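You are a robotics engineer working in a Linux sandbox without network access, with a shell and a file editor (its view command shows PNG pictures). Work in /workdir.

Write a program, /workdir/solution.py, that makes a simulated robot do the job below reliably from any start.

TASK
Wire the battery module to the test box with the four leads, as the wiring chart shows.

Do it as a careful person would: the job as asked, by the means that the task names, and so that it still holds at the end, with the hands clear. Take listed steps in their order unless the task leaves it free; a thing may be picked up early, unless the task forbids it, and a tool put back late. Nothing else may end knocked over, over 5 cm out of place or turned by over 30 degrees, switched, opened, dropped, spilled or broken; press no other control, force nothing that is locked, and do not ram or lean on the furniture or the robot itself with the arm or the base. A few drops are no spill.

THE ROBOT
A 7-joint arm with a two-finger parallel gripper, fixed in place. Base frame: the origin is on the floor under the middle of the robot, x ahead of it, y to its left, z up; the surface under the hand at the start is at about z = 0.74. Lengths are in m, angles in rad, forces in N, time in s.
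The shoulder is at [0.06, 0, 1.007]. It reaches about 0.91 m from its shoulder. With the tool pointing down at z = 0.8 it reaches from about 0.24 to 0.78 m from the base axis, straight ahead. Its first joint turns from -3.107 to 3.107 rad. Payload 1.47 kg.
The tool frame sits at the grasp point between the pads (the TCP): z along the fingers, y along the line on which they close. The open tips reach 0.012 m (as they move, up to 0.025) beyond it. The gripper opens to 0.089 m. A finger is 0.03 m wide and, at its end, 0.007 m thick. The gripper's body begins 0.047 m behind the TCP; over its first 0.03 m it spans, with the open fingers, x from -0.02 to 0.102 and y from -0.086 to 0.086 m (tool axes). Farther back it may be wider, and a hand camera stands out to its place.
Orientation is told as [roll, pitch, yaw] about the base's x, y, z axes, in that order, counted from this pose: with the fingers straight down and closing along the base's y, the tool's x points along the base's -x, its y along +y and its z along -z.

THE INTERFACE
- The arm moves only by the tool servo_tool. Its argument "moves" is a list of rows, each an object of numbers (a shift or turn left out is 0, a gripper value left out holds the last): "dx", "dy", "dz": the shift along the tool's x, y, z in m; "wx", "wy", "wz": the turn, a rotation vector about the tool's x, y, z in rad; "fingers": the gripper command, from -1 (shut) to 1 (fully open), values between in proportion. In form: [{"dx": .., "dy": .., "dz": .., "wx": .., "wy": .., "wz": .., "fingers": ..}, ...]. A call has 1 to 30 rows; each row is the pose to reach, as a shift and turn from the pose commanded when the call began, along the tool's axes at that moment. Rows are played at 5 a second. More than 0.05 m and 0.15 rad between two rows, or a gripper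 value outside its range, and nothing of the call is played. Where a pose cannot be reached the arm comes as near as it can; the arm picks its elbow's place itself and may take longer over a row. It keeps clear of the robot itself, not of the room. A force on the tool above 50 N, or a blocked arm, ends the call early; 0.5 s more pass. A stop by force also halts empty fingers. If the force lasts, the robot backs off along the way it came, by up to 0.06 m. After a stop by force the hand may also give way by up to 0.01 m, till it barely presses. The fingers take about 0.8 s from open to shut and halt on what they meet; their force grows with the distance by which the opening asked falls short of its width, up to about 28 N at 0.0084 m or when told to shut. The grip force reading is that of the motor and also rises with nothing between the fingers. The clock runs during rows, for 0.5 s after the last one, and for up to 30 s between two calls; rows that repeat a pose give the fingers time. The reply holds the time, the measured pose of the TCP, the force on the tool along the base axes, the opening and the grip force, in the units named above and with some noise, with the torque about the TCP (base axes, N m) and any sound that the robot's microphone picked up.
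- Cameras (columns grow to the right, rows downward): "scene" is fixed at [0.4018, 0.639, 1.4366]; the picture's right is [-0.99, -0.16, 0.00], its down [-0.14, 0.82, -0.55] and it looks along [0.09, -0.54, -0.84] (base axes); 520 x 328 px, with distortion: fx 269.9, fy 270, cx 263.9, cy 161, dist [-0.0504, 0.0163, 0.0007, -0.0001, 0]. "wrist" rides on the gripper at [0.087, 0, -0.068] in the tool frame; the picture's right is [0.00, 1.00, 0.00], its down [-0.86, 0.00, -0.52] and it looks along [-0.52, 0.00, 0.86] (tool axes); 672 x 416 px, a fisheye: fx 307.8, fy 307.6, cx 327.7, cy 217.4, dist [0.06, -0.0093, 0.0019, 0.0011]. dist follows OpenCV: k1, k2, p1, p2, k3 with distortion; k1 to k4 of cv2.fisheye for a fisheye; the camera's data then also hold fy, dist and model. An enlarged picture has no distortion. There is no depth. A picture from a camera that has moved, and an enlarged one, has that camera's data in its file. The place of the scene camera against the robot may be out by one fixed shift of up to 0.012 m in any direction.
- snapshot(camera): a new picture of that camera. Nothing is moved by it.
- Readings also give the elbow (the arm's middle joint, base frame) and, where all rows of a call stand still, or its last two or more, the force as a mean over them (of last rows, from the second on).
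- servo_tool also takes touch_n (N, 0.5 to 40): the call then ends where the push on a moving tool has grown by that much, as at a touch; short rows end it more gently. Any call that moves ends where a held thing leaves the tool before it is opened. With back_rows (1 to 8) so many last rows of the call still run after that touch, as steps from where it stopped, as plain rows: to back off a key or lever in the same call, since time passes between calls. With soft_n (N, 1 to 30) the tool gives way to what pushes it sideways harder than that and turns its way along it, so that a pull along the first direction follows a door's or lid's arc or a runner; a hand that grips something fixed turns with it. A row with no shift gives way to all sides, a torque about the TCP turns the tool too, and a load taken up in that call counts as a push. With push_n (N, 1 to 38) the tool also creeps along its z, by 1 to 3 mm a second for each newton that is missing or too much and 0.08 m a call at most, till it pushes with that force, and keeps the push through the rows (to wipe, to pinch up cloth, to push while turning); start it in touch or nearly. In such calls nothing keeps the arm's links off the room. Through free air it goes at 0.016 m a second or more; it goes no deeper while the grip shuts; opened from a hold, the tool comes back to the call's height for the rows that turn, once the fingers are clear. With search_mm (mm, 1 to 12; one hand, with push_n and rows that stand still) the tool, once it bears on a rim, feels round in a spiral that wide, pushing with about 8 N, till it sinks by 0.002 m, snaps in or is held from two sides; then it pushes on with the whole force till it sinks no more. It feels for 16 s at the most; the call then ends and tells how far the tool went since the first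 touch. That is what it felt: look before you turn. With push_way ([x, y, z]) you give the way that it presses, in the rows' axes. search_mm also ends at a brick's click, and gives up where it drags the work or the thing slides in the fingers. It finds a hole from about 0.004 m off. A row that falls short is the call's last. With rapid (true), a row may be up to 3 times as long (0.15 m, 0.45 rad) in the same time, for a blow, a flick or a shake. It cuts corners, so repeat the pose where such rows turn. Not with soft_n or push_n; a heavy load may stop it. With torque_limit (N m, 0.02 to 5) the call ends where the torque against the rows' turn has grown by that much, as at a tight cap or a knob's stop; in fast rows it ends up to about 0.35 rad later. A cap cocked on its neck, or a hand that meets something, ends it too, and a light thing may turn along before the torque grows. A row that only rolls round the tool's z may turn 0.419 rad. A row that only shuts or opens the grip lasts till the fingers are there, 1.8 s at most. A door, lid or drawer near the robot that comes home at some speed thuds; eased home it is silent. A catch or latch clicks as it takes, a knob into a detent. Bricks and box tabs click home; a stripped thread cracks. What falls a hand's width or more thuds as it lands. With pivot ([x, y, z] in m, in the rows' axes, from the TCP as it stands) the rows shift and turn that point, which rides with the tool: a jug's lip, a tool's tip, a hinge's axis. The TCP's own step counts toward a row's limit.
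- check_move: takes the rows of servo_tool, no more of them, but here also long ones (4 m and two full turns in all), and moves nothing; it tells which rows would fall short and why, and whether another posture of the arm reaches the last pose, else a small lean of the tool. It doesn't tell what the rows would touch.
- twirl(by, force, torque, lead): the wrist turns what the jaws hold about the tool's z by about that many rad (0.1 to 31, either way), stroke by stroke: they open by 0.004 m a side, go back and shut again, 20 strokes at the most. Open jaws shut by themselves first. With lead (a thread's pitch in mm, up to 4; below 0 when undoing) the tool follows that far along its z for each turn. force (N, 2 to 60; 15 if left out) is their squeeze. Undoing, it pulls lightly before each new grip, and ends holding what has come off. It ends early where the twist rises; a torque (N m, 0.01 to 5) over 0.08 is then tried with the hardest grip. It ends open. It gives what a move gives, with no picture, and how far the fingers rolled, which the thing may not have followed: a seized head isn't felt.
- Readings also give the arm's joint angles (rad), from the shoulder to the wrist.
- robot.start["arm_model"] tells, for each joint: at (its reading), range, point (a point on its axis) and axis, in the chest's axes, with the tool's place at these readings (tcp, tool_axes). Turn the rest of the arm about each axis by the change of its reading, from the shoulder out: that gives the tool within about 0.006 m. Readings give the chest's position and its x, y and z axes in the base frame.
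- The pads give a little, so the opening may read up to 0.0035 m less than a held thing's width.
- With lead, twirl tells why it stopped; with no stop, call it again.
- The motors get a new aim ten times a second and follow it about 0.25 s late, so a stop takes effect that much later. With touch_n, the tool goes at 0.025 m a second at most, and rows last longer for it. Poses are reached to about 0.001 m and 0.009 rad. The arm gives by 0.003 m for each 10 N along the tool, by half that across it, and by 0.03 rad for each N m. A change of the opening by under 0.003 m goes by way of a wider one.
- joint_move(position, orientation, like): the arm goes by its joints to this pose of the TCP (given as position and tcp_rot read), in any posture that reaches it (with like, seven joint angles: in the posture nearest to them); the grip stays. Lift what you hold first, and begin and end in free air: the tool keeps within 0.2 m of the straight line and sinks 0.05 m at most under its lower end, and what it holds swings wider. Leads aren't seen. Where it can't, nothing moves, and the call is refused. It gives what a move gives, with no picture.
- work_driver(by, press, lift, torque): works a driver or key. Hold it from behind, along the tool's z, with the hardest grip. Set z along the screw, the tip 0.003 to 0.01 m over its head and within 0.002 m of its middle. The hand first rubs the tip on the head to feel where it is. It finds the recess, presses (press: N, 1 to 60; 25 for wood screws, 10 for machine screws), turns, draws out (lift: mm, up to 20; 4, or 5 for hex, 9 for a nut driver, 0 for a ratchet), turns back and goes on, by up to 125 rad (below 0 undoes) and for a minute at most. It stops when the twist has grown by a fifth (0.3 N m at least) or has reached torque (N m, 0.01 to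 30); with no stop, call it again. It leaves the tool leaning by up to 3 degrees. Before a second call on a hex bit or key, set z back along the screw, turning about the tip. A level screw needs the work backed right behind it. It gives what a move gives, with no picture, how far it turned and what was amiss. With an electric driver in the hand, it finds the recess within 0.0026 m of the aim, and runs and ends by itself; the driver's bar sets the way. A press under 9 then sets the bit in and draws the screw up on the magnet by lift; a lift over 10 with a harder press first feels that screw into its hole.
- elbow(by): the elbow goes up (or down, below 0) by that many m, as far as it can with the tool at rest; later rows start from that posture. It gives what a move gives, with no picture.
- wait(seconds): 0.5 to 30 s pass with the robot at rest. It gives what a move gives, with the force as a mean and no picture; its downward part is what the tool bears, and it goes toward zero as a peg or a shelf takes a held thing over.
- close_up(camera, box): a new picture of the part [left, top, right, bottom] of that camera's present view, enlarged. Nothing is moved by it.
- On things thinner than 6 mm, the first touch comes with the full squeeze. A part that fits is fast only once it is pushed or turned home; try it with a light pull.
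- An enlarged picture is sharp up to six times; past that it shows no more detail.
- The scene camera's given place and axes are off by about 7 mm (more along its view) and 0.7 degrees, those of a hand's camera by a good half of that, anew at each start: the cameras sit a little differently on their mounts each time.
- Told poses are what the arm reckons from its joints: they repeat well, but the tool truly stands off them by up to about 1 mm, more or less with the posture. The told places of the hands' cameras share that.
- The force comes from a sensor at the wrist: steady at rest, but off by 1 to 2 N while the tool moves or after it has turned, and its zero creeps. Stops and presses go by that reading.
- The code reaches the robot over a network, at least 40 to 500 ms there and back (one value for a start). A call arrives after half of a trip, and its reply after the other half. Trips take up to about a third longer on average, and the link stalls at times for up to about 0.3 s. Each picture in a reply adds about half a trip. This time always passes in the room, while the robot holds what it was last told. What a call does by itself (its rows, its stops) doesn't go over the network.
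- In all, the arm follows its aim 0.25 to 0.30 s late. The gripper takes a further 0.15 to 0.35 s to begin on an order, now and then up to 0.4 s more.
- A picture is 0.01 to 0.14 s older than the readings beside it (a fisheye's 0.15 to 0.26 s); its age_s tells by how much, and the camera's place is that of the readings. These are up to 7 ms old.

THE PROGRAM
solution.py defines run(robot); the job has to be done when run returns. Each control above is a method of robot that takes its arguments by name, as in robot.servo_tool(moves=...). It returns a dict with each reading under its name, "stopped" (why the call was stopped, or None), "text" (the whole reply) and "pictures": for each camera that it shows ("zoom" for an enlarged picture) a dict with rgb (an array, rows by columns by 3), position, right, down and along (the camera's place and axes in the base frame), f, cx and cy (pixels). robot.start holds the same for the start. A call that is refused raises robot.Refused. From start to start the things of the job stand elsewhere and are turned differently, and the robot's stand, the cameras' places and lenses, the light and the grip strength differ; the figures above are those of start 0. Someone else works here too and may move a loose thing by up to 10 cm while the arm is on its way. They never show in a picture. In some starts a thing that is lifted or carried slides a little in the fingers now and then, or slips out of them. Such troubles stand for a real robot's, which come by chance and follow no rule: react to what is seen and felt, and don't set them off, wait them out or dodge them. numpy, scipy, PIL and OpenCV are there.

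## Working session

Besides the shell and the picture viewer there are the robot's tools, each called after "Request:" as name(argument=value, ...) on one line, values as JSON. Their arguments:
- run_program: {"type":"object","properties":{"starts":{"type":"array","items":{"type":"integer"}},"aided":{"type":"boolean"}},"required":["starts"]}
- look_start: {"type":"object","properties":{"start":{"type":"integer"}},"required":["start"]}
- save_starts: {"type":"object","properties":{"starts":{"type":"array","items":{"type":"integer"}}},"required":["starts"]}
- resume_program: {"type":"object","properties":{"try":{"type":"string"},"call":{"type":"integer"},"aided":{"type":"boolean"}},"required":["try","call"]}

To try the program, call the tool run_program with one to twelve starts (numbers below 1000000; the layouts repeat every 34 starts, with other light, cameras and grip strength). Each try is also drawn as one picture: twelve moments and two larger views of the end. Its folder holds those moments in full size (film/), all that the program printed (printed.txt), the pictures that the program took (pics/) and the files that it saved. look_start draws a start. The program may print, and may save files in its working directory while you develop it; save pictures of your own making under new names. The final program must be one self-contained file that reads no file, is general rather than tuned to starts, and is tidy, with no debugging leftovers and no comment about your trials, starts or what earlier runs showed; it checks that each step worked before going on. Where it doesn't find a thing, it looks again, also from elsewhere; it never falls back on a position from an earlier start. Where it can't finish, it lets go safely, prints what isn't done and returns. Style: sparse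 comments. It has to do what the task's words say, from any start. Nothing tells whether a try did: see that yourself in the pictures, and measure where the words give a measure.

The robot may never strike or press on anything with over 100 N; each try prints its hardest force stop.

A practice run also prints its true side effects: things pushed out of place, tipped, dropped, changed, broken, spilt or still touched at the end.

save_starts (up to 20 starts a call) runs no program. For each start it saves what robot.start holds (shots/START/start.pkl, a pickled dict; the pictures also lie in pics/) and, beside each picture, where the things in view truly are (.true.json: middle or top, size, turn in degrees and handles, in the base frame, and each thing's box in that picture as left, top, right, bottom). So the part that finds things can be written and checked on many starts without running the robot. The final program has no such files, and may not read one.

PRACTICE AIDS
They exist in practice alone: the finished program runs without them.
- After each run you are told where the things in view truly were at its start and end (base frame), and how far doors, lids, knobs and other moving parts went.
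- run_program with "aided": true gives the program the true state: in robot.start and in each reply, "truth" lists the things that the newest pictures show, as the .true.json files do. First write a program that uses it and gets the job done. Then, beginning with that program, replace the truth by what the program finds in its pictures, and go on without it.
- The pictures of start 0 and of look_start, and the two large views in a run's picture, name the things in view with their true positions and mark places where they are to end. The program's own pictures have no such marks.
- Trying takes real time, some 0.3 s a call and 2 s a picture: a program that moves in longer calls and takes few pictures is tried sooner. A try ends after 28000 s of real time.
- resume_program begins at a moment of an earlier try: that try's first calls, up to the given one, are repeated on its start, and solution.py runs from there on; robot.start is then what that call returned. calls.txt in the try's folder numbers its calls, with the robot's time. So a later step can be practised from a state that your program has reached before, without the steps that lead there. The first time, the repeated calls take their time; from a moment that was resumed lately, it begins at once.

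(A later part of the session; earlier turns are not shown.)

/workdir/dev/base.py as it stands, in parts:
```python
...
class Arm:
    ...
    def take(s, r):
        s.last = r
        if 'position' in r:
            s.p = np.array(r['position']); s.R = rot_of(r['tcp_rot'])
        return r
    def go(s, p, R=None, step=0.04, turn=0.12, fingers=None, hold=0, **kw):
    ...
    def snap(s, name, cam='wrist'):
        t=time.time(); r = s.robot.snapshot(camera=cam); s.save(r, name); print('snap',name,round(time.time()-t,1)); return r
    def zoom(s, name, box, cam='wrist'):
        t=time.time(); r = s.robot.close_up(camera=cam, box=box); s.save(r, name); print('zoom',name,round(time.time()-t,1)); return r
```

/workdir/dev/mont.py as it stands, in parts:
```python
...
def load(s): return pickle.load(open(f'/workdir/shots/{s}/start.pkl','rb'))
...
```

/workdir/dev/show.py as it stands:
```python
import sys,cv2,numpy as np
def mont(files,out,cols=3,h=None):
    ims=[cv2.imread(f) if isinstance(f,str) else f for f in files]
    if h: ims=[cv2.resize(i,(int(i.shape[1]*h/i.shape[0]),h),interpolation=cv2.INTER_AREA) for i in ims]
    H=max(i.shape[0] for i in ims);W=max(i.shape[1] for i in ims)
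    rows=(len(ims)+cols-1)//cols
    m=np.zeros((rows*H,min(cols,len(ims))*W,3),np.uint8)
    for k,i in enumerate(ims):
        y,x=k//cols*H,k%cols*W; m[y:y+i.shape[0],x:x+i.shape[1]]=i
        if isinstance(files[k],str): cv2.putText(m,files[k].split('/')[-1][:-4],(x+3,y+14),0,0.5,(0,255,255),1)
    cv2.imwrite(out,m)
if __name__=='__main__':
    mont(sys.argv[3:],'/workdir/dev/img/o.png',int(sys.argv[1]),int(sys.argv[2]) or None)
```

View /workdir/dev/img/o.png

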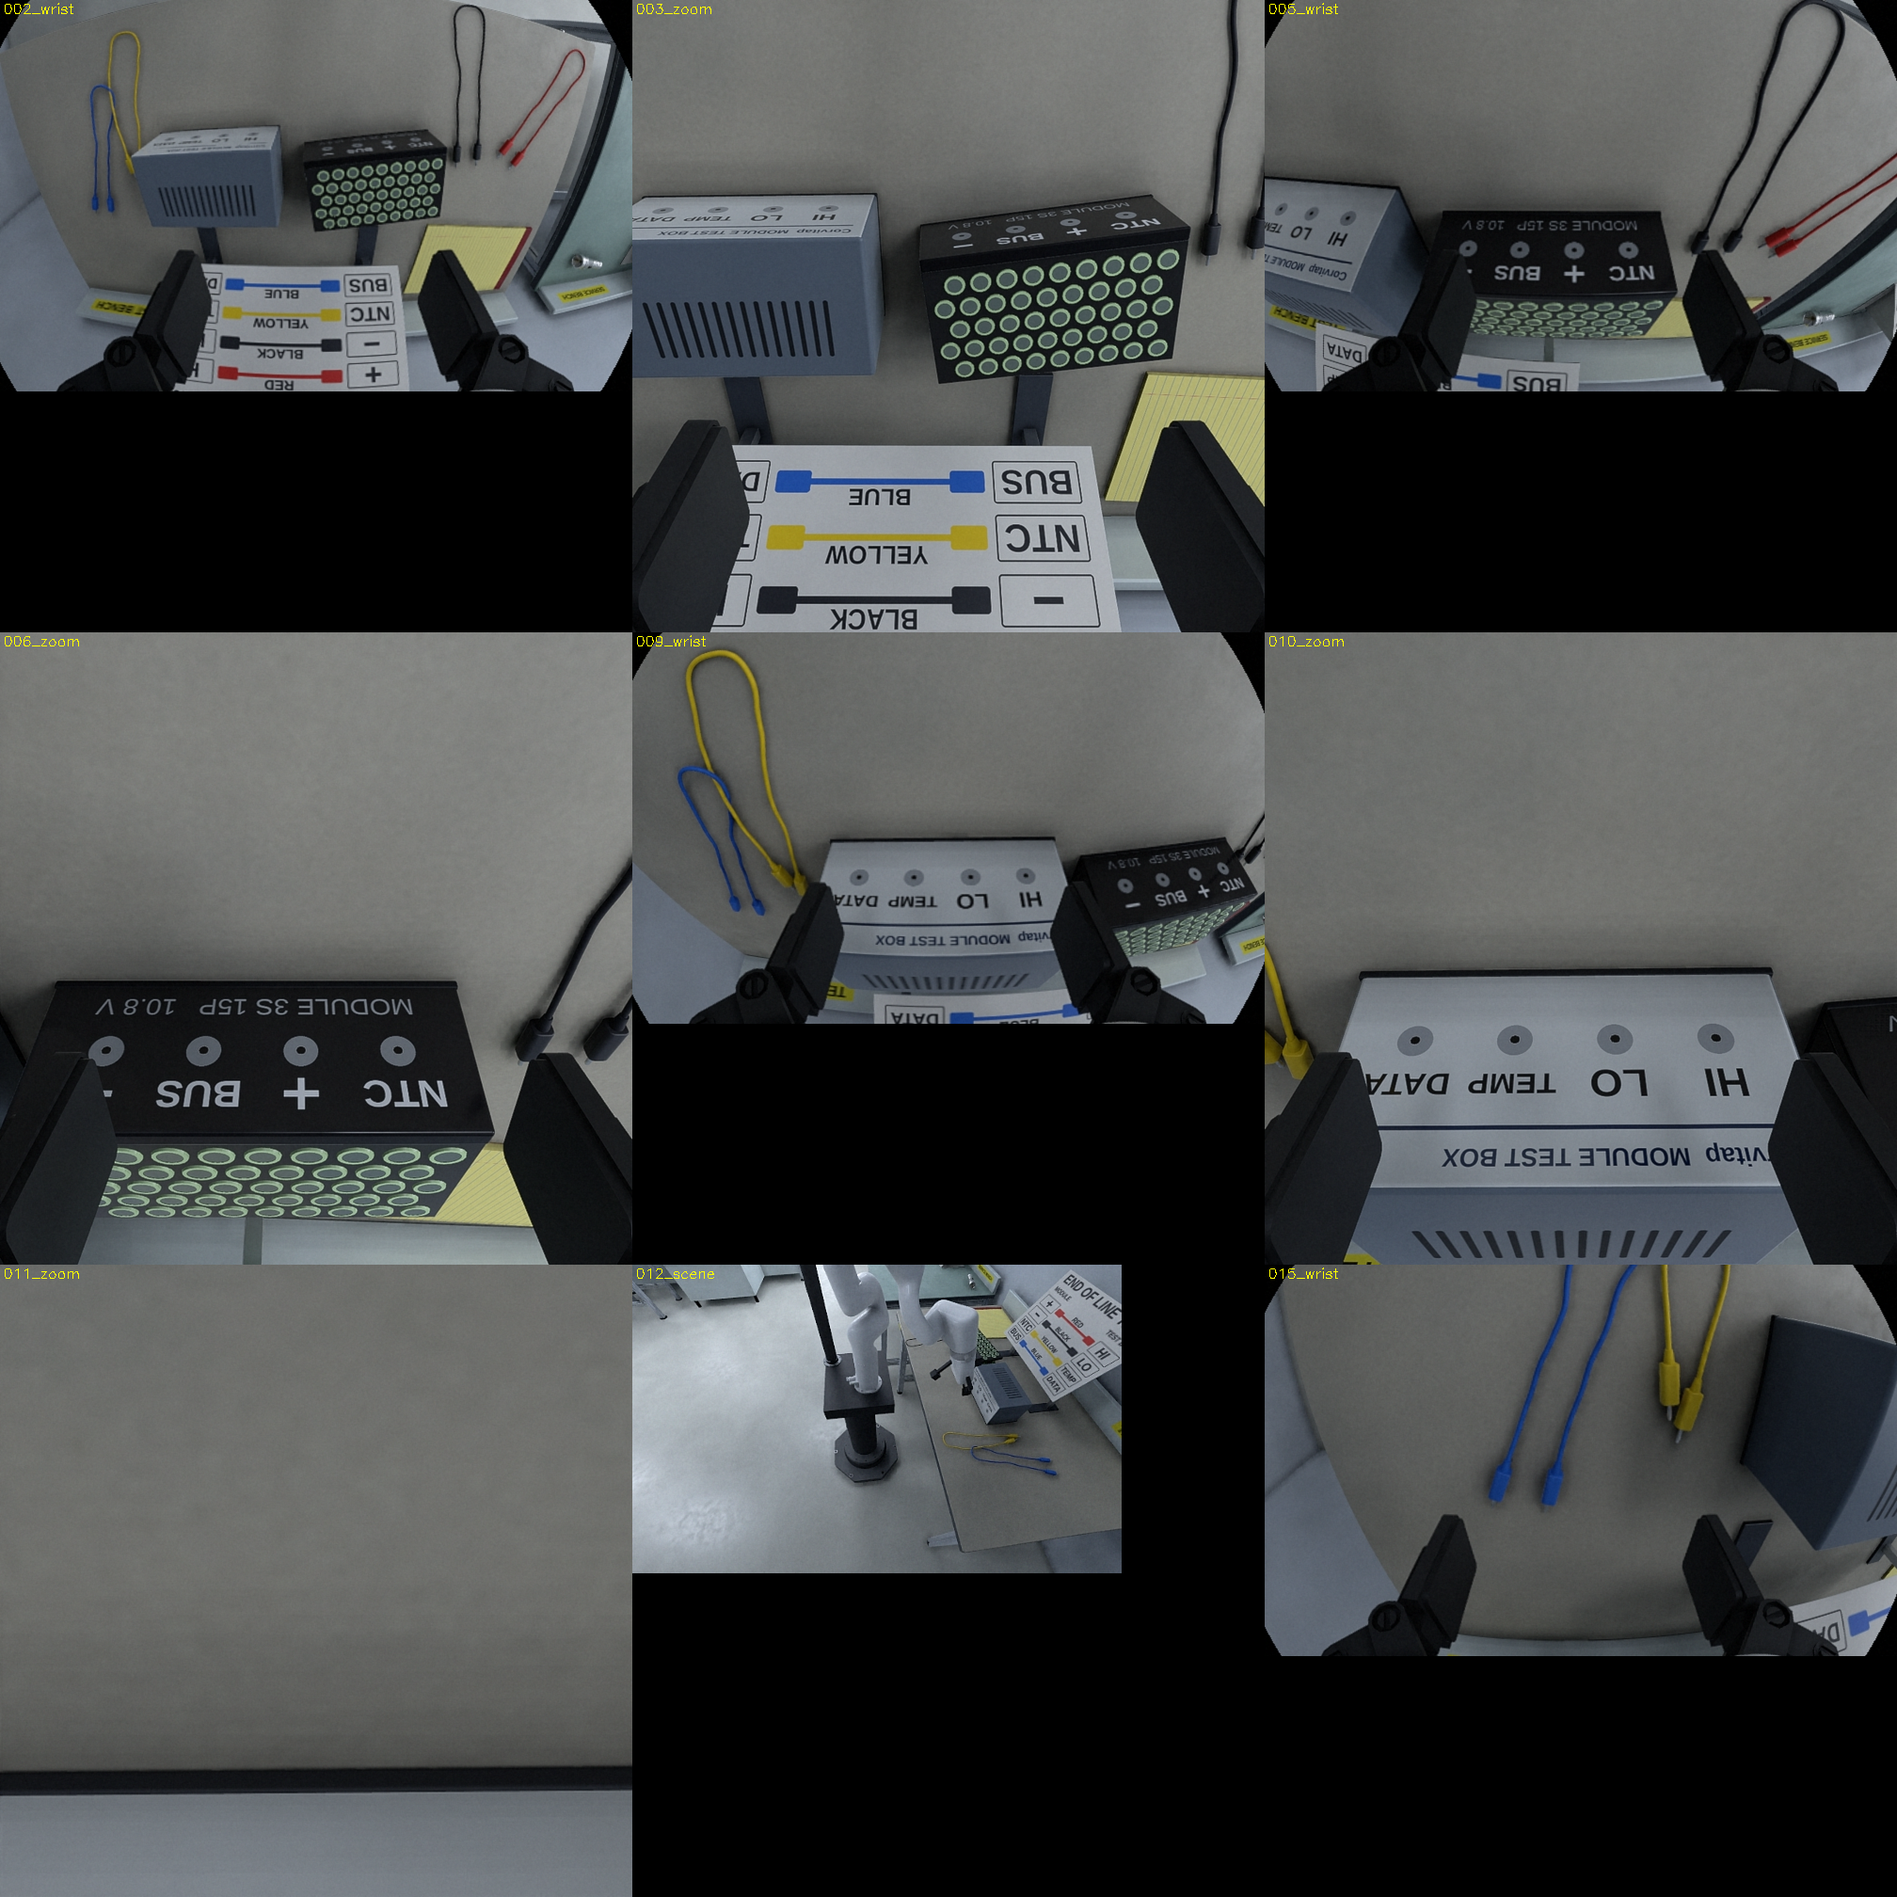

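```bash
cd /workdir; python3 dev/show.py 3 0 runs/004_start7/pics/{016_zoom,028_wrist,030_wrist}.png; grep -n "^go" runs/004_start7/printed.txt | head -0; cat > dev/geo.py <<'E'
import pickle,json,glob,numpy as np,cv2
def axes(c): return np.array([c['right'],c['down'],c['along']],float).T
def project(c,P):
    q=(np.asarray(P,float)-c['position'])@axes(c)
    x,y,z=q[...,0],q[...,1],q[...,2]
    if c.get('model')=='fisheye':
        r=np.hypot(x,y)+1e-12; t=np.arctan2(r,z); k=c['dist']
        s=t*(1+k[0]*t**2+k[1]*t**4+k[2]*t**6+k[3]*t**8)/r
        u,v=x*s,y*s
    elif c.get('model')=='radial':
        a,b=x/z,y/z;k=c['dist'];r2=a*a+b*b;s=1+k[0]*r2+k[1]*r2**2+k[4]*r2**3
        u=a*s+2*k[2]*a*b+k[3]*(r2+2*a*a);v=b*s+k[2]*(r2+2*b*b)+2*k[3]*a*b
    else: u,v=x/z,y/z
    return np.stack([c['cx']+c['f']*u,c['cy']+c.get('fy',c['f'])*v],-1)
def rays(c,uv):
    uv=np.asarray(uv,float);u=(uv[...,0]-c['cx'])/c['f'];v=(uv[...,1]-c['cy'])/c.get('fy',c['f'])
    if c.get('model')=='fisheye':
        d=np.hypot(u,v)+1e-12;t=d.copy();k=c['dist']
        for _ in range(12): t=d/(1+k[0]*t**2+k[1]*t**4+k[2]*t**6+k[3]*t**8)
        q=np.stack([u/d*np.sin(t),v/d*np.sin(t),np.cos(t)],-1)
    else:
        q=np.stack([u,v,np.ones_like(u)],-1);q/=np.linalg.norm(q,axis=-1,keepdims=True)
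    return q@axes(c).T
def hit(c,uv,p,n):
    d=rays(c,uv);n=np.array(n,float);t=((np.array(p)-c['position'])@n)/(d@n);return c['position']+d*t[...,None]
def pic(f):
    if f.endswith('.pkl'): return list(pickle.load(open(f,'rb'))['pictures'].values())[0]
    c=json.load(open(f[:-4]+'.json'));c={k:(np.array(v) if isinstance(v,list) else v) for k,v in c.items()};c['rgb']=cv2.imread(f)[...,::-1].copy();return c
E
python3 - <<'E'
import sys;sys.path.insert(0,'/workdir/dev')
from geo import *
for f,cen,yaw,pts in (('006',[0.583,0.106],-82,[(108,1070),(207,1070),(306,1070),(405,1070),(57,1001),(465,1001),(503,1155)]),('010',[0.57,-0.162],-89,[(1441,1059),(1542,1059),(1644,1058),(1747,1057),(1385,990),(1804,986)])):
    c=pic(f'/workdir/runs/004_start7/pics/{f}_zoom.png')
    a=np.radians(yaw+90);n=np.array([np.cos(a),np.sin(a),0]);t=np.array([-n[1],n[0],0])
    C=np.array(cen+[0.74])
    uv=np.array(pts)*2016/1932%672
    P=hit(c,uv,C-0.065*n,n)
    print(np.round(np.c_[(P-C)@t,P[:,2]-0.74],4))
E
python3 - <<'E'
import json,numpy as np
for s in range(34):
    th={}
    for c in('scene','wrist'):
        for t in json.load(open(f'/workdir/shots/{s}/pics/000_{c}.true.json'))['things']:
            th[(t['name'],tuple(t['centre']))]=t
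    print(s,' '.join(f"{t['name'][:3]}({t['centre'][0]:.2f},{t['centre'][1]:.2f},{t['centre'][2]*1000-746:.0f},{t['yaw']+90:.0f})" for t in th.values() if 'plug' in t['name']))
E
```

```text
[[-0.0715  0.0403]
 [-0.0225  0.0404]
 [ 0.0265  0.0405]
 [ 0.0755  0.0406]
 [-0.1108 -0.0044]
 [ 0.1147 -0.0039]
 [ 0.1127  0.0844]]
[[-0.0701  0.04  ]
 [-0.0212  0.0405]
 [ 0.0277  0.0404]
 [ 0.0769  0.0403]
 [-0.1095 -0.0049]
 [ 0.1162 -0.0047]]
0 red(0.56,0.44,0,-24) red(0.55,0.40,0,-24) bla(0.47,0.34,0,35) bla(0.49,0.31,0,35) yel(0.68,-0.22,0,-30) yel(0.66,-0.26,0,-30) blu(0.69,-0.39,0,11) blu(0.69,-0.43,0,11)
1 red(0.47,0.39,0,15) red(0.48,0.34,0,15) bla(0.69,0.15,0,29) bla(0.71,0.11,0,29) yel(0.62,-0.41,0,21) yel(0.64,-0.45,0,31) blu(0.58,-0.51,1,-11) blu(0.60,-0.55,0,-10)
2 red(0.71,0.39,0,-2) red(0.71,0.35,0,-2) bla(0.67,0.19,0,25) bla(0.69,0.15,0,25) yel(0.69,-0.37,0,0) yel(0.69,-0.42,0,-1) blu(0.76,-0.33,0,24) blu(0.78,-0.37,0,24)
3 red(0.57,0.45,0,-14) red(0.56,0.41,0,-14) bla(0.60,0.35,0,-5) yel(0.59,-0.27,0,12) yel(0.60,-0.31,0,12) blu(0.57,-0.45,0,35) blu(0.60,-0.48,0,35)
4 red(0.59,0.48,0,38) red(0.62,0.44,0,39) bla(0.56,0.37,1,-19) bla(0.56,0.33,1,-18) yel(0.70,-0.29,0,-10) yel(0.69,-0.33,0,-10) blu(0.57,-0.41,0,-13) blu(0.56,-0.45,0,-13)
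5 red(0.63,0.42,0,-27) red(0.61,0.38,0,-27) bla(0.74,0.34,0,-22) yel(0.57,-0.31,0,5) yel(0.57,-0.36,0,5) blu(0.69,-0.40,0,-37) blu(0.66,-0.43,0,-37)
6 red(0.75,0.52,0,-28) red(0.73,0.48,0,-28) yel(0.72,-0.26,0,12) yel(0.72,-0.30,0,8) blu(0.63,-0.36,1,-15) blu(0.64,-0.39,0,-8)
7 red(0.55,0.42,0,-31) red(0.53,0.38,0,-31) bla(0.54,0.32,0,9) bla(0.55,0.27,0,9) yel(0.59,-0.34,0,-10) yel(0.57,-0.35,1,8) blu(0.66,-0.44,0,-14) blu(0.66,-0.49,0,-23)
8 red(0.57,0.30,0,29) red(0.59,0.26,0,29) bla(0.49,0.20,0,-4) bla(0.48,0.16,0,-4) yel(0.62,-0.44,0,-11) yel(0.61,-0.48,0,-11) blu(0.57,-0.59,0,34) blu(0.59,-0.63,0,34)
9 red(0.67,0.48,0,-20) red(0.65,0.44,0,-20) bla(0.67,0.34,0,-26) bla(0.65,0.30,0,-26) yel(0.75,-0.33,0,31) blu(0.74,-0.38,1,-21) blu(0.73,-0.42,1,-19)
10 red(0.67,0.49,0,-1) red(0.67,0.45,1,1) bla(0.75,0.33,0,-36) bla(0.72,0.30,0,-36) yel(0.64,-0.30,0,-26) yel(0.62,-0.34,0,-26) blu(0.56,-0.40,0,30) blu(0.58,-0.44,0,30)
11 red(0.52,0.42,0,-3) red(0.52,0.37,0,-3) bla(0.68,0.30,0,-34) yel(0.60,-0.34,0,-2) yel(0.60,-0.39,0,-2) blu(0.71,-0.39,0,-21) blu(0.69,-0.43,0,-21)
12 red(0.59,0.48,0,19) red(0.61,0.44,0,19) yel(0.66,-0.26,0,-5) yel(0.66,-0.30,0,-5) blu(0.80,-0.22,0,-34) blu(0.77,-0.26,0,-35)
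13 red(0.68,0.45,0,-11) red(0.67,0.40,0,-11) bla(0.71,0.33,0,-2) bla(0.70,0.29,0,-2) yel(0.86,-0.30,0,-23) blu(0.67,-0.41,0,1) blu(0.68,-0.45,0,1)
14 red(0.74,0.49,0,-35) red(0.72,0.46,0,-35) bla(0.63,0.43,0,-1) bla(0.63,0.38,0,-1) yel(0.60,-0.26,0,19) yel(0.61,-0.30,0,19) blu(0.81,-0.35,0,1) blu(0.81,-0.39,0,1)
15 red(0.67,0.48,0,-36) red(0.64,0.45,0,-36) bla(0.54,0.33,0,-26) yel(0.75,-0.25,0,34) yel(0.77,-0.29,0,34) blu(0.59,-0.42,0,-26) blu(0.57,-0.46,0,-26)
16 red(0.71,0.40,0,-3) red(0.71,0.36,0,-3) bla(0.61,0.32,0,-17) bla(0.59,0.28,0,-19) yel(0.65,-0.36,0,29) yel(0.68,-0.40,0,23) blu(0.67,-0.45,1,-22) blu(0.65,-0.49,0,-17)
17 red(0.64,0.49,0,5) red(0.66,0.44,1,9) bla(0.71,0.38,0,-28) bla(0.69,0.33,0,-27) yel(0.72,-0.26,0,-2) yel(0.72,-0.30,0,-2) blu(0.71,-0.34,0,22) blu(0.73,-0.38,0,22)
18 red(0.64,0.37,0,-12) red(0.63,0.33,0,-12) bla(0.71,0.23,0,13) bla(0.72,0.19,0,13) yel(0.74,-0.45,0,7) blu(0.67,-0.55,0,-11) blu(0.66,-0.59,0,-11)
19 red(0.58,0.53,0,-18) red(0.57,0.48,0,-18) bla(0.61,0.40,0,-2) bla(0.61,0.35,0,-2) yel(0.63,-0.25,0,29) yel(0.65,-0.29,0,29) blu(0.74,-0.26,0,33) blu(0.76,-0.29,0,33)
20 red(0.58,0.33,0,14) red(0.60,0.29,0,14) bla(0.72,0.25,0,24) bla(0.73,0.21,0,24) yel(0.75,-0.46,0,-1) blu(0.67,-0.53,0,11) blu(0.68,-0.58,0,11)
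21 red(0.62,0.44,0,3) red(0.63,0.39,0,3) bla(0.80,0.38,0,-30) blu(0.79,-0.31,0,-12) blu(0.78,-0.35,0,-12)
22 red(0.61,0.32,0,-8) red(0.60,0.27,0,-8) bla(0.69,0.21,0,20) bla(0.70,0.17,0,20) blu(0.59,-0.55,1,-33) blu(0.54,-0.60,0,-39)
23 red(0.71,0.34,0,-4) red(0.70,0.30,0,-4) bla(0.65,0.24,0,-3) bla(0.64,0.20,0,-3) yel(0.77,-0.38,0,10) yel(0.77,-0.42,0,12) blu(0.67,-0.40,4,30) blu(0.70,-0.45,0,30)
24 red(0.60,0.41,0,35) red(0.61,0.36,1,42) bla(0.78,0.31,0,0) bla(0.78,0.27,0,1) blu(0.67,-0.38,0,6) blu(0.68,-0.42,0,6)
25 red(0.59,0.42,0,36) red(0.61,0.39,0,36) bla(0.73,0.39,0,-19) bla(0.71,0.35,0,-19) yel(0.60,-0.30,0,29) yel(0.62,-0.34,1,30) blu(0.77,-0.42,0,-13) blu(0.76,-0.46,0,-13)
26 red(0.67,0.53,0,-23) red(0.65,0.49,0,-23) bla(0.68,0.41,0,2) bla(0.68,0.36,0,2) yel(0.80,-0.30,0,25) blu(0.72,-0.35,0,-31) blu(0.70,-0.39,0,-31)
27 red(0.64,0.41,0,-15) red(0.62,0.37,0,-15) bla(0.51,0.29,0,-29) yel(0.55,-0.35,0,-25) yel(0.53,-0.39,0,-25) blu(0.71,-0.42,0,-12) blu(0.70,-0.47,0,-12)
28 red(0.62,0.42,0,-6) red(0.60,0.39,0,-9) bla(0.66,0.27,0,-29) yel(0.63,-0.36,0,15) yel(0.64,-0.40,0,15) blu(0.53,-0.43,0,19) blu(0.54,-0.47,0,19)
29 red(0.60,0.33,0,-20) red(0.58,0.29,0,-20) bla(0.71,0.28,0,-3) bla(0.71,0.23,0,-3) yel(0.66,-0.40,0,-33) yel(0.64,-0.44,0,-33) blu(0.53,-0.51,0,-11) blu(0.53,-0.55,0,-11)
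30 red(0.69,0.34,0,-6) red(0.67,0.31,0,-26) bla(0.68,0.24,0,-36) bla(0.66,0.21,0,-29) yel(0.67,-0.37,0,15) yel(0.68,-0.41,1,18) blu(0.73,-0.52,0,-32) blu(0.70,-0.56,0,-30)
31 red(0.65,0.45,0,1) red(0.65,0.41,0,1) bla(0.73,0.36,0,6) bla(0.74,0.32,0,6) yel(0.57,-0.30,1,37) yel(0.59,-0.34,1,33) blu(0.62,-0.44,0,-21) blu(0.60,-0.48,0,-23)
32 red(0.72,0.52,0,-6) red(0.72,0.48,0,-6) bla(0.64,0.39,0,3) bla(0.64,0.35,0,3) blu(0.80,-0.37,0,-29) blu(0.78,-0.41,0,-28)
33 red(0.70,0.46,0,6) red(0.70,0.42,0,6) bla(0.68,0.25,0,11) bla(0.69,0.21,0,11) yel(0.78,-0.32,0,-1) yel(0.78,-0.36,0,-1) blu(0.60,-0.43,0,28) blu(0.62,-0.47,0,28)
```

View /workdir/dev/img/o.png

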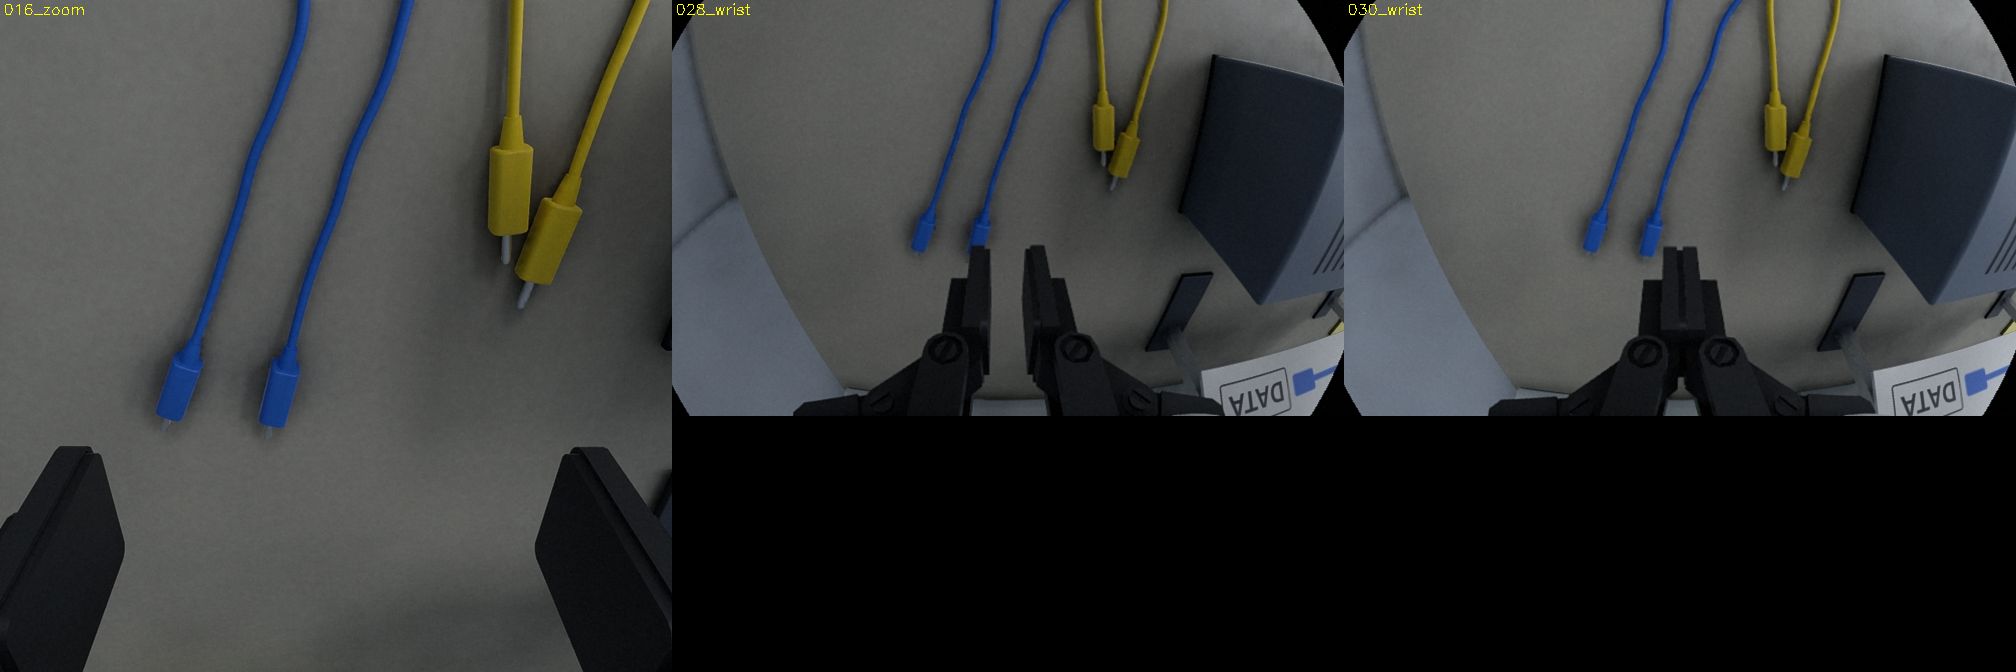

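```bash
cd /workdir; cat > dev/kin.py <<'E'
import pickle,json,numpy as np
from scipy.spatial.transform import Rotation as Rot
R0=np.diag([-1.,1,-1])
def tool(yaw, lean=0.0): return Rot.from_euler('xyz', [0, -lean, yaw]).as_matrix() @ R0
def rodr(a,t):
    K=np.array([[0,-a[2],a[1]],[a[2],0,-a[0]],[-a[1],a[0],0]]);return np.eye(3)+np.sin(t)*K+(1-np.cos(t))*K@K
class Kin:
    def __init__(s,st):
        m=st['arm_model'];C=np.array(st['chest axes']).T;o=np.array(st['chest position'])
        s.at=np.array(m['at']);s.lo,s.hi=np.array(m['range']).T
        s.pt=np.array(m['point'])@C.T+o;s.ax=np.array(m['axis'])@C.T;s.ax/=np.linalg.norm(s.ax,axis=1,keepdims=True)
        s.tcp=C@m['tcp']+o;s.R=C@np.array(m['tool_axes']).T
    def fk(s,q):
        R=np.eye(3);t=np.zeros(3);P=[];A=[]
        for i in range(7):
            P.append(R@s.pt[i]+t);A.append(R@s.ax[i])
            Q=rodr(s.ax[i],q[i]-s.at[i]);t=t+R@(s.pt[i]-Q@s.pt[i]);R=R@Q
        return R@s.tcp+t,R@s.R,np.array(P),np.array(A)
    def ik(s,p,R,q,fix=None):
        q=np.array(q,float)
        for _ in range(80):
            x,Q,P,A=s.fk(q);e=np.r_[p-x,Rot.from_matrix(R@Q.T).as_rotvec()*0.3]
            if np.linalg.norm(e)<1e-4: return q
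            J=np.c_[np.cross(A,x-P),A*0.3].T
            if fix is not None:J[:,fix]=0
            d=J.T@np.linalg.solve(J@J.T+1e-4*np.eye(6),e);q+=d*min(1,0.3/np.abs(d).max())
if __name__=='__main__':
    k=Kin(pickle.load(open('/workdir/shots/0/start.pkl','rb')))
    np.set_printoptions(precision=2,suppress=True,linewidth=200)
    for r,z in ((0.42,0.8),(0.55,0.8),(0.66,0.8),(0.75,0.77)):
        print(r)
        p=np.array([r,0,z]);R=tool(0,0.25);q=k.ik(p,R,[0,0.3,0,1.2,0,1,np.pi])
        x,Q,P,A=k.fk(q);print(q,P[3])
        for d in np.arange(0.1,1.3,0.1):
            q[6]=np.pi-d;q=k.ik(p,R,q,fix=6)
            if q is None:break
            if round(d*10)%2==0: print(round(d,1),q,k.fk(q)[2][3])
E
python3 dev/kin.py
```

```text
0.42
[-0.   -0.12 -0.    2.85 -0.    0.16  3.14] [0.08 0.   1.3 ]
0.2 [-0.45 -0.13  0.51  2.84  0.28  0.17  2.94] [0.08 0.02 1.3 ]
0.4 [-0.82 -0.17  0.95  2.82  0.56  0.2   2.74] [0.08 0.04 1.3 ]
0.6 [-1.08 -0.25  1.25  2.79  0.83  0.26  2.54] [0.08 0.07 1.29]
0.8 [-1.24 -0.43  1.44  2.75  1.12  0.41  2.34] [0.07 0.13 1.28]
0.55
[-0.    0.23 -0.    2.39 -0.    0.27  3.14] [0.18 0.   1.28]
0.2 [ 0.38  0.25 -0.35  2.39  0.27  0.28  2.94] [0.18 0.03 1.28]
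0.4 [ 0.71  0.31 -0.66  2.37  0.54  0.32  2.74] [0.18 0.06 1.27]
0.6 [ 0.99  0.42 -0.93  2.33  0.83  0.41  2.54] [0.18 0.1  1.26]
0.8 [ 1.22  0.66 -1.2   2.29  1.15  0.62  2.34] [0.17 0.17 1.23]
0.66
[-0.    0.51 -0.    1.95  0.    0.43  3.14] [0.25 0.   1.24]
0.2 [ 0.26  0.53 -0.27  1.94  0.29  0.45  2.94] [0.25 0.04 1.23]
0.4 [ 0.53  0.6  -0.56  1.92  0.59  0.52  2.74] [0.25 0.08 1.22]
0.6 [ 0.79  0.75 -0.88  1.88  0.93  0.66  2.54] [0.25 0.13 1.2 ]
0.75
[-0.    0.83 -0.    1.49  0.    0.57  3.14] [0.31 0.   1.17]
0.2 [ 0.21  0.85 -0.27  1.48  0.34  0.6   2.94] [0.31 0.04 1.16]
0.4 [ 0.44  0.94 -0.59  1.45  0.72  0.7   2.74] [0.31 0.09 1.14]
0.6 [ 0.72  1.24 -1.13  1.4   1.3   1.01  2.54] [0.31 0.15 1.08]
```

```bash
cd /workdir; cat dev/base.py > solution.py; cat >> solution.py <<'E'
def unit(a): return np.array([np.cos(a),np.sin(a),0])
def proj(c,P):
    q=(np.asarray(P,float)-c['position'])@np.array([c['right'],c['down'],c['along']]).T
    x,y,z=q
    r=np.hypot(x,y)+1e-12; t=np.arctan2(r,z); k=c['dist']
    s=t*(1+k[0]*t**2+k[1]*t**4+k[2]*t**6+k[3]*t**8)/r
    return np.array([c['cx']+c['f']*x*s,c['cy']+c['fy']*y*s])
def run(robot):
    a = Arm(robot)
    def J(): print('   q',a.last['joint angles'],a.last["joints allow a turn about the tool's z of"])
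    def zoomat(name,P,h):
        c=a.snap(name+'w')['pictures']['wrist']; u=proj(c,P)
        return a.zoom(name,[int(u[0]-h),int(u[1]-h),int(u[0]+h),int(u[1]+h)])
    def op(w): return w/0.0889*2-1
    T=robot.start['truth']
    pl=[t for t in T if t['name']=='blue test plug'][0]
    box=[t for t in T if t['name']=='test box'][0]
    a.go([0.5,-0.3,0.9],tool(0));J()
    a.go([0.42,-0.22,0.80],tool(0));J()
    for w in (0.03,0.013,0.0):
        a.go([0.42,-0.22,0.775],fingers=op(w),hold=4)
        a.go([0.42,-0.22,0.755],touch_n=3,step=0.002)
        a.go(a.cp,hold=2)
        a.go([0.42,-0.22,0.775])
    a.go([0.42,-0.22,0.9],fingers=1)
    y=np.radians(pl['yaw']+90); c=np.array(pl['centre']); 
    a.go(c+[0,0,0.08]+unit(y)*0.087,tool(y,-0.0));J()
    zoomat('above',c,60)
    g=c-unit(y)*0.012
    R=tool(y,0.25)
    g[2]=0.7465
    tcp=g-R[:,2]*0.0185
    a.go(tcp+[0,0,0.05],R,fingers=op(0.03),hold=2);J()
    zoomat('pre',c,60)
    a.go(tcp+[0,0,0.005]); a.go(tcp,touch_n=4,step=0.002)
    zoomat('down',c,60)
    a.go(a.cp,fingers=-1,hold=5)
    zoomat('shut',c,60)
    off=a.R.T@(c+unit(y)*0.027-a.p)
    a.go(a.cp+[0,0,0.08])
    zoomat('up',a.p+a.R@off-unit(y)*0.025,60)
    yb=np.radians(box['yaw']+90); n=unit(yb); t=unit(yb+np.pi/2)
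    S=np.array(box['centre'])-n*0.065-t*0.0735; S[2]=0.78
    R=tool(yb,0.25)
    a.go(S-n*0.09-R@off+[0,-0.08,0.05],R);J()
    a.go(S-n*0.03-R@off,R);J()
    zoomat('near',S-n*0.035,70)
    a.snap('sc','scene')
    a.go(S-n*0.008-R@off,R);J()
    zoomat('near2',S-n*0.025,60)
    r=a.go(S+n*0.020-R@off,R,touch_n=6,step=0.002);print(r['text'])
    zoomat('touch',S-n*0.025,60)
    way=list(map(float,R.T@n))
    r=a.take(robot.servo_tool(moves=[{}]*5,push_n=20,search_mm=4,push_way=way));print(r['text']);a.cp,a.cR=a.p.copy(),a.R.copy()
    r=zoomat('in',S-n*0.015,60);print([t for t in r['truth'] if t['name']=='blue test plug'])
    a.go(a.cp-n*0.001,hold=2)
    a.go(a.cp,fingers=op(0.028),hold=4)
    a.go(a.cp+[0,0,0.06]-n*0.02)
    r=zoomat('after',S-n*0.015,70);print([t for t in r['truth'] if 'blue' in t['name'] or 'box' in t['name']])
    a.go([0.5,-0.3,1.05],tool(0));a.snap('end')
E
```

```text
(no output)
```

Request:
run_program(starts=[7], aided=true)

```text
start 7: the program crashed; ended at 44 s after 35 calls; force stops 0; side effects: none; picture: runs/005_start7/film.png
truly, at the start (base frame, m): red test lead middle [0.407, 0.475, 0.742]; red test plug middle [0.548, 0.417, 0.746], turned -121.0 degrees; red test plug middle [0.526, 0.379, 0.746], turned -121.0 degrees; black test lead middle [0.393, 0.27, 0.742]; black test plug middle [0.54, 0.315, 0.746], turned -81.0 degrees; black test plug middle [0.547, 0.272, 0.746], turned -81.0 degrees; yellow test lead middle [0.43, -0.332, 0.743]; yellow test plug middle [0.589, -0.335, 0.746], turned -100.0 degrees; yellow test plug middle [0.57, -0.353, 0.747], turned -82.0 degrees; blue test lead middle [0.516, -0.415, 0.744]; blue test plug middle [0.661, -0.441, 0.746], turned -104.0 degrees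; blue test plug middle [0.657, -0.486, 0.746], turned -113.0 degrees; test box middle [0.57, -0.162, 0.798], turned -89.0 degrees; battery module middle [0.583, 0.106, 0.784], turned -82.0 degrees
truly, at the end (base frame, m): red test lead middle [0.407, 0.475, 0.742]; red test plug middle [0.548, 0.417, 0.746], turned -121.0 degrees; red test plug middle [0.526, 0.379, 0.746], turned -121.0 degrees; black test lead middle [0.393, 0.27, 0.742]; black test plug middle [0.54, 0.315, 0.746], turned -81.0 degrees; black test plug middle [0.547, 0.272, 0.746], turned -81.0 degrees; yellow test lead middle [0.43, -0.332, 0.743]; yellow test plug middle [0.589, -0.335, 0.746], turned -100.0 degrees; yellow test plug middle [0.57, -0.353, 0.747], turned -82.0 degrees; blue test lead middle [0.516, -0.415, 0.744]; blue test plug middle [0.661, -0.441, 0.746], turned -104.0 degrees; blue test plug middle [0.657, -0.486, 0.746], turned -113.0 degrees; test box middle [0.57, -0.162, 0.798], turned -89.0 degrees; battery module middle [0.583, 0.106, 0.784], turned -82.0 degrees
0, 0.5] op 0.0 16.5 None []
go 23.0 0.6 [0.4202, -0.2194, 0.7748] [0.002, 0.0, 0.002] F [-0.1, -0.2, 0.3] op 0.0 17.2 None []
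go 24.7 0.9 [0.4196, -0.2189, 0.9005] [0.0, -0.002, 0.002] F [-0.3, 0.0, 0.5] op 0.0889 0.1 None []
go 27.5 2.3 [0.6589, -0.3982, 0.8464] [-0.002, 0.0, -0.182] F [-0.4, 0.0, 0.4] op 0.0889 0.0 None []
   q [-0.597, 1.243, 0.047, 0.433, -0.045, 1.464, 2.745] [0.349, -5.934]
snap abovew 1.7
zoom above 1.6
go 30.1 1.4 [0.5576, -0.3796, 0.8342] [0.001, -0.251, -0.185] F [0.0, -0.2, 0.5] op 0.0304 0.1 None []
   q [-0.785, 0.534, 0.12, 1.785, 0.105, 0.607, 2.557] [0.873, -6.283]
snap prew 2.1
zoom pre 1.5
go 31.9 0.9 [0.5575, -0.3797, 0.7897] [0.001, -0.251, -0.185] F [-0.1, -0.2, 0.5] op 0.0304 0.1 None []
go 33.3 0.7 [0.5573, -0.3802, 0.7842] [0.001, -0.251, -0.185] F [-0.2, 0.1, -0.2] op 0.0304 0.1 None []
snap downw 1.5
zoom down 1.6
go 36.4 1.5 [0.5573, -0.3802, 0.7844] [0.001, -0.251, -0.185] F [-0.1, 0.1, -0.2] op 0.0 16.6 None []
snap shutw 2.2
zoom shut 1.5
go 38.2 0.9 [0.5578, -0.3793, 0.8645] [0.0, -0.251, -0.185] F [-0.3, -0.3, -0.2] op 0.0 16.8 None []
snap upw 1.5
zoom up 1.5
go 42.2 3.1 [0.1785, -0.2435, 0.8874] [-0.002, -0.252, 0.08] F [-0.1, -0.1, -0.3] op 0.0 16.4 None []
   q [-0.991, -0.705, -0.318, 2.894, 0.051, 0.864, 1.787] [0.0, -5.76]
go 43.6 1.6 [0.2334, -0.1596, 0.8373] [-0.003, -0.246, 0.08] F [-0.2, -0.1, -0.3] op 0.0 15.8 None []
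   q [-0.812, -0.833, -0.101, 3.145, 0.197, 0.691, 2.032] [0.698, -5.934]
snap nearw 1.9
Traceback (most recent call last):
  File "solution.py", line 85, in run
    zoomat('near',S-n*0.035,70)
    ~~~~~~^^^^^^^^^^^^^^^^^^^^^
  File "solution.py", line 51, in zoomat
    return a.zoom(name,[int(u[0]-h),int(u[1]-h),int(u[0]+h),int(u[1]+h)])
           ~~~~~~^^^^^^^^^^^^^^^^^^^^^^^^^^^^^^^^^^^^^^^^^^^^^^^^^^^^^^^^
  File "solution.py", line 38, in zoom
    t=time.time(); r = s.robot.close_up(camera=cam, box=box); s.save(r, name); print('zoom',name,round(time.time()-t,1)); return r
                       ~~~~~~~~~~~~~~~~^^^^^^^^^^^^^^^^^^^^^
Refused: 433 is not a number from 0 to 416
```

```bash
cd /workdir; head -24 runs/005_start7/printed.txt; python3 - <<'E'
import pickle,numpy as np
from scipy.spatial.transform import Rotation as Rot
r=pickle.load(open('/workdir/runs/005_start7/abovew.pkl','rb'));print(r['truth'])
st=pickle.load(open('/workdir/shots/7/start.pkl','rb'));print(st['joint angles'])
E
cat runs/005_start7/calls.txt | wc -l;  python3 dev/show.py 4 416 $(ls runs/005_start7/pics/*.png | sed -n '3,10p')
```

```text
go 2.0 1.2 [0.5, -0.3004, 0.8999] [0.004, 0.002, 0.002] F [-0.1, 0.0, 0.2] op 0.0889 0.0 None []
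   q [-0.737, 0.279, 0.148, 1.89, -0.047, 0.979, 2.574] [0.524, -6.283]
go 3.5 0.9 [0.4199, -0.2204, 0.8003] [-0.002, -0.002, 0.001] F [-0.2, 0.3, -0.1] op 0.0889 0.0 None []
   q [-0.698, 0.138, 0.147, 2.421, -0.038, 0.583, 2.618] [0.349, -6.283]
go 5.2 1.0 [0.4196, -0.2198, 0.7747] [0.002, 0.002, 0.003] F [-0.2, 0.0, 0.0] op 0.0304 0.2 None []
go 7.4 1.9 [0.4198, -0.22, 0.7648] [0.002, 0.002, 0.003] F [0.2, -0.3, 0.2] op 0.0304 0.1 stopped in row 8: the force on the tool changed by as much as was asked; the commanded pose now lies on the row's line, as far along as the tool got []
go 8.8 0.9 [0.4198, -0.22, 0.7648] [0.002, 0.002, 0.003] F [0.1, -0.3, 0.1] op 0.0304 0.0 None []
go 9.7 0.7 [0.4194, -0.2198, 0.7747] [0.002, 0.002, 0.003] F [0.2, 0.1, 0.0] op 0.0304 0.1 None []
go 12.0 1.2 [0.4195, -0.2199, 0.775] [0.002, 0.003, 0.003] F [0.2, -0.1, -0.1] op 0.0132 0.1 None []
go 14.2 2.0 [0.4198, -0.2203, 0.7651] [0.002, 0.003, 0.003] F [-0.2, -0.1, 0.1] op 0.0132 0.1 stopped in row 7: the force on the tool changed by as much as was asked; the commanded pose now lies on the row's line, as far along as the tool got []
go 15.5 0.9 [0.42, -0.2204, 0.7652] [0.002, 0.003, 0.003] F [0.0, -0.2, 0.1] op 0.0132 0.0 None []
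go 16.4 0.6 [0.4196, -0.2198, 0.7747] [0.002, 0.003, 0.003] F [-0.2, 0.0, 0.2] op 0.0132 0.0 None []
go 18.5 1.3 [0.4198, -0.22, 0.775] [0.002, 0.003, 0.003] F [0.0, 0.0, -0.3] op 0.0 16.1 None []
go 20.8 1.8 [0.42, -0.2202, 0.7644] [0.002, 0.003, 0.003] F [-0.1, -0.1, 0.6] op 0.0 16.2 stopped in row 8: the force on the tool changed by as much as was asked; the commanded pose now lies on the row's line, as far along as the tool got []
go 22.1 0.8 [0.42, -0.2202, 0.7644] [0.002, 0.003, 0.003] F [-0.3, 0.0, 0.5] op 0.0 16.5 None []
go 23.0 0.6 [0.4202, -0.2194, 0.7748] [0.002, 0.0, 0.002] F [-0.1, -0.2, 0.3] op 0.0 17.2 None []
go 24.7 0.9 [0.4196, -0.2189, 0.9005] [0.0, -0.002, 0.002] F [-0.3, 0.0, 0.5] op 0.0889 0.1 None []
go 27.5 2.3 [0.6589, -0.3982, 0.8464] [-0.002, 0.0, -0.182] F [-0.4, 0.0, 0.4] op 0.0889 0.0 None []
   q [-0.597, 1.243, 0.047, 0.433, -0.045, 1.464, 2.745] [0.349, -5.934]
snap abovew 1.7
zoom above 1.6
go 30.1 1.4 [0.5576, -0.3796, 0.8342] [0.001, -0.251, -0.185] F [0.0, -0.2, 0.5] op 0.0304 0.1 None []
   q [-0.785, 0.534, 0.12, 1.785, 0.105, 0.607, 2.557] [0.873, -6.283]
snap prew 2.1
[{'name': 'red test lead', 'centre': [0.407, 0.475, 0.742], 'corners': [[0.306, 0.513, 0.742], [0.504, 0.392, 0.746], [0.527, 0.43, 0.746], [0.325, 0.544, 0.742]], 'top_z': 0.746}, {'name': 'red test plug', 'centre': [0.548, 0.417, 0.746], 'size': [0.013, 0.013, 0.054], 'yaw': -121.0, 'tilt': 90, 'foot_top_z': [0.74, 0.753]}, {'name': 'red test plug', 'centre': [0.526, 0.379, 0.746], 'size': [0.013, 0.013, 0.054], 'yaw': -121.0, 'tilt': 90, 'foot_top_z': [0.74, 0.753]}, {'name': 'black test lead', 'centre': [0.393, 0.27, 0.742], 'corners': [[0.287, 0.277, 0.742], [0.292, 0.234, 0.742], [0.522, 0.268, 0.746], [0.515, 0.311, 0.746]], 'top_z': 0.746}, {'name': 'black test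 plug', 'centre': [0.54, 0.315, 0.746], 'size': [0.013, 0.013, 0.054], 'yaw': -81.0, 'tilt': 90, 'foot_top_z': [0.74, 0.753]}, {'name': 'yellow test lead', 'centre': [0.43, -0.332, 0.743], 'corners': [[0.324, -0.337, 0.742], [0.545, -0.356, 0.746], [0.565, -0.331, 0.746], [0.329, -0.295, 0.742]], 'top_z': 0.747}, {'name': 'yellow test plug', 'centre': [0.589, -0.335, 0.746], 'size': [0.013, 0.013, 0.054], 'yaw': -100.0, 'tilt': 90, 'foot_top_z': [0.74, 0.753]}, {'name': 'yellow test plug', 'centre': [0.57, -0.353, 0.747], 'size': [0.013, 0.013, 0.054], 'yaw': -82.0, 'tilt': 90, 'foot_top_z': [0.74, 0.753]}, {'name': 'blue test lead', 'centre': [0.516, -0.415, 0.744], 'corners': [[0.407, -0.396, 0.749], [0.634, -0.477, 0.746], [0.637, -0.435, 0.746], [0.419, -0.36, 0.746]], 'top_z': 0.749}, {'name': 'blue test plug', 'centre': [0.661, -0.441, 0.746], 'size': [0.013, 0.013, 0.054], 'yaw': -104.0, 'tilt': 90, 'foot_top_z': [0.74, 0.753]}, {'name': 'blue test plug', 'centre': [0.657, -0.486, 0.746], 'size': [0.013, 0.013, 0.054], 'yaw': -113.0, 'tilt': 90, 'foot_top_z': [0.74, 0.753]}, {'name': 'test box', 'centre': [0.57, -0.162, 0.798], 'size': [0.22, 0.13, 0.115], 'yaw': -89.0, 'tilt': 0, 'foot_top_z': [0.74, 0.855]}]
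[-0.691, -0.279, 0.227, 2.065, 0.063, 1.349, 2.653]
34
```

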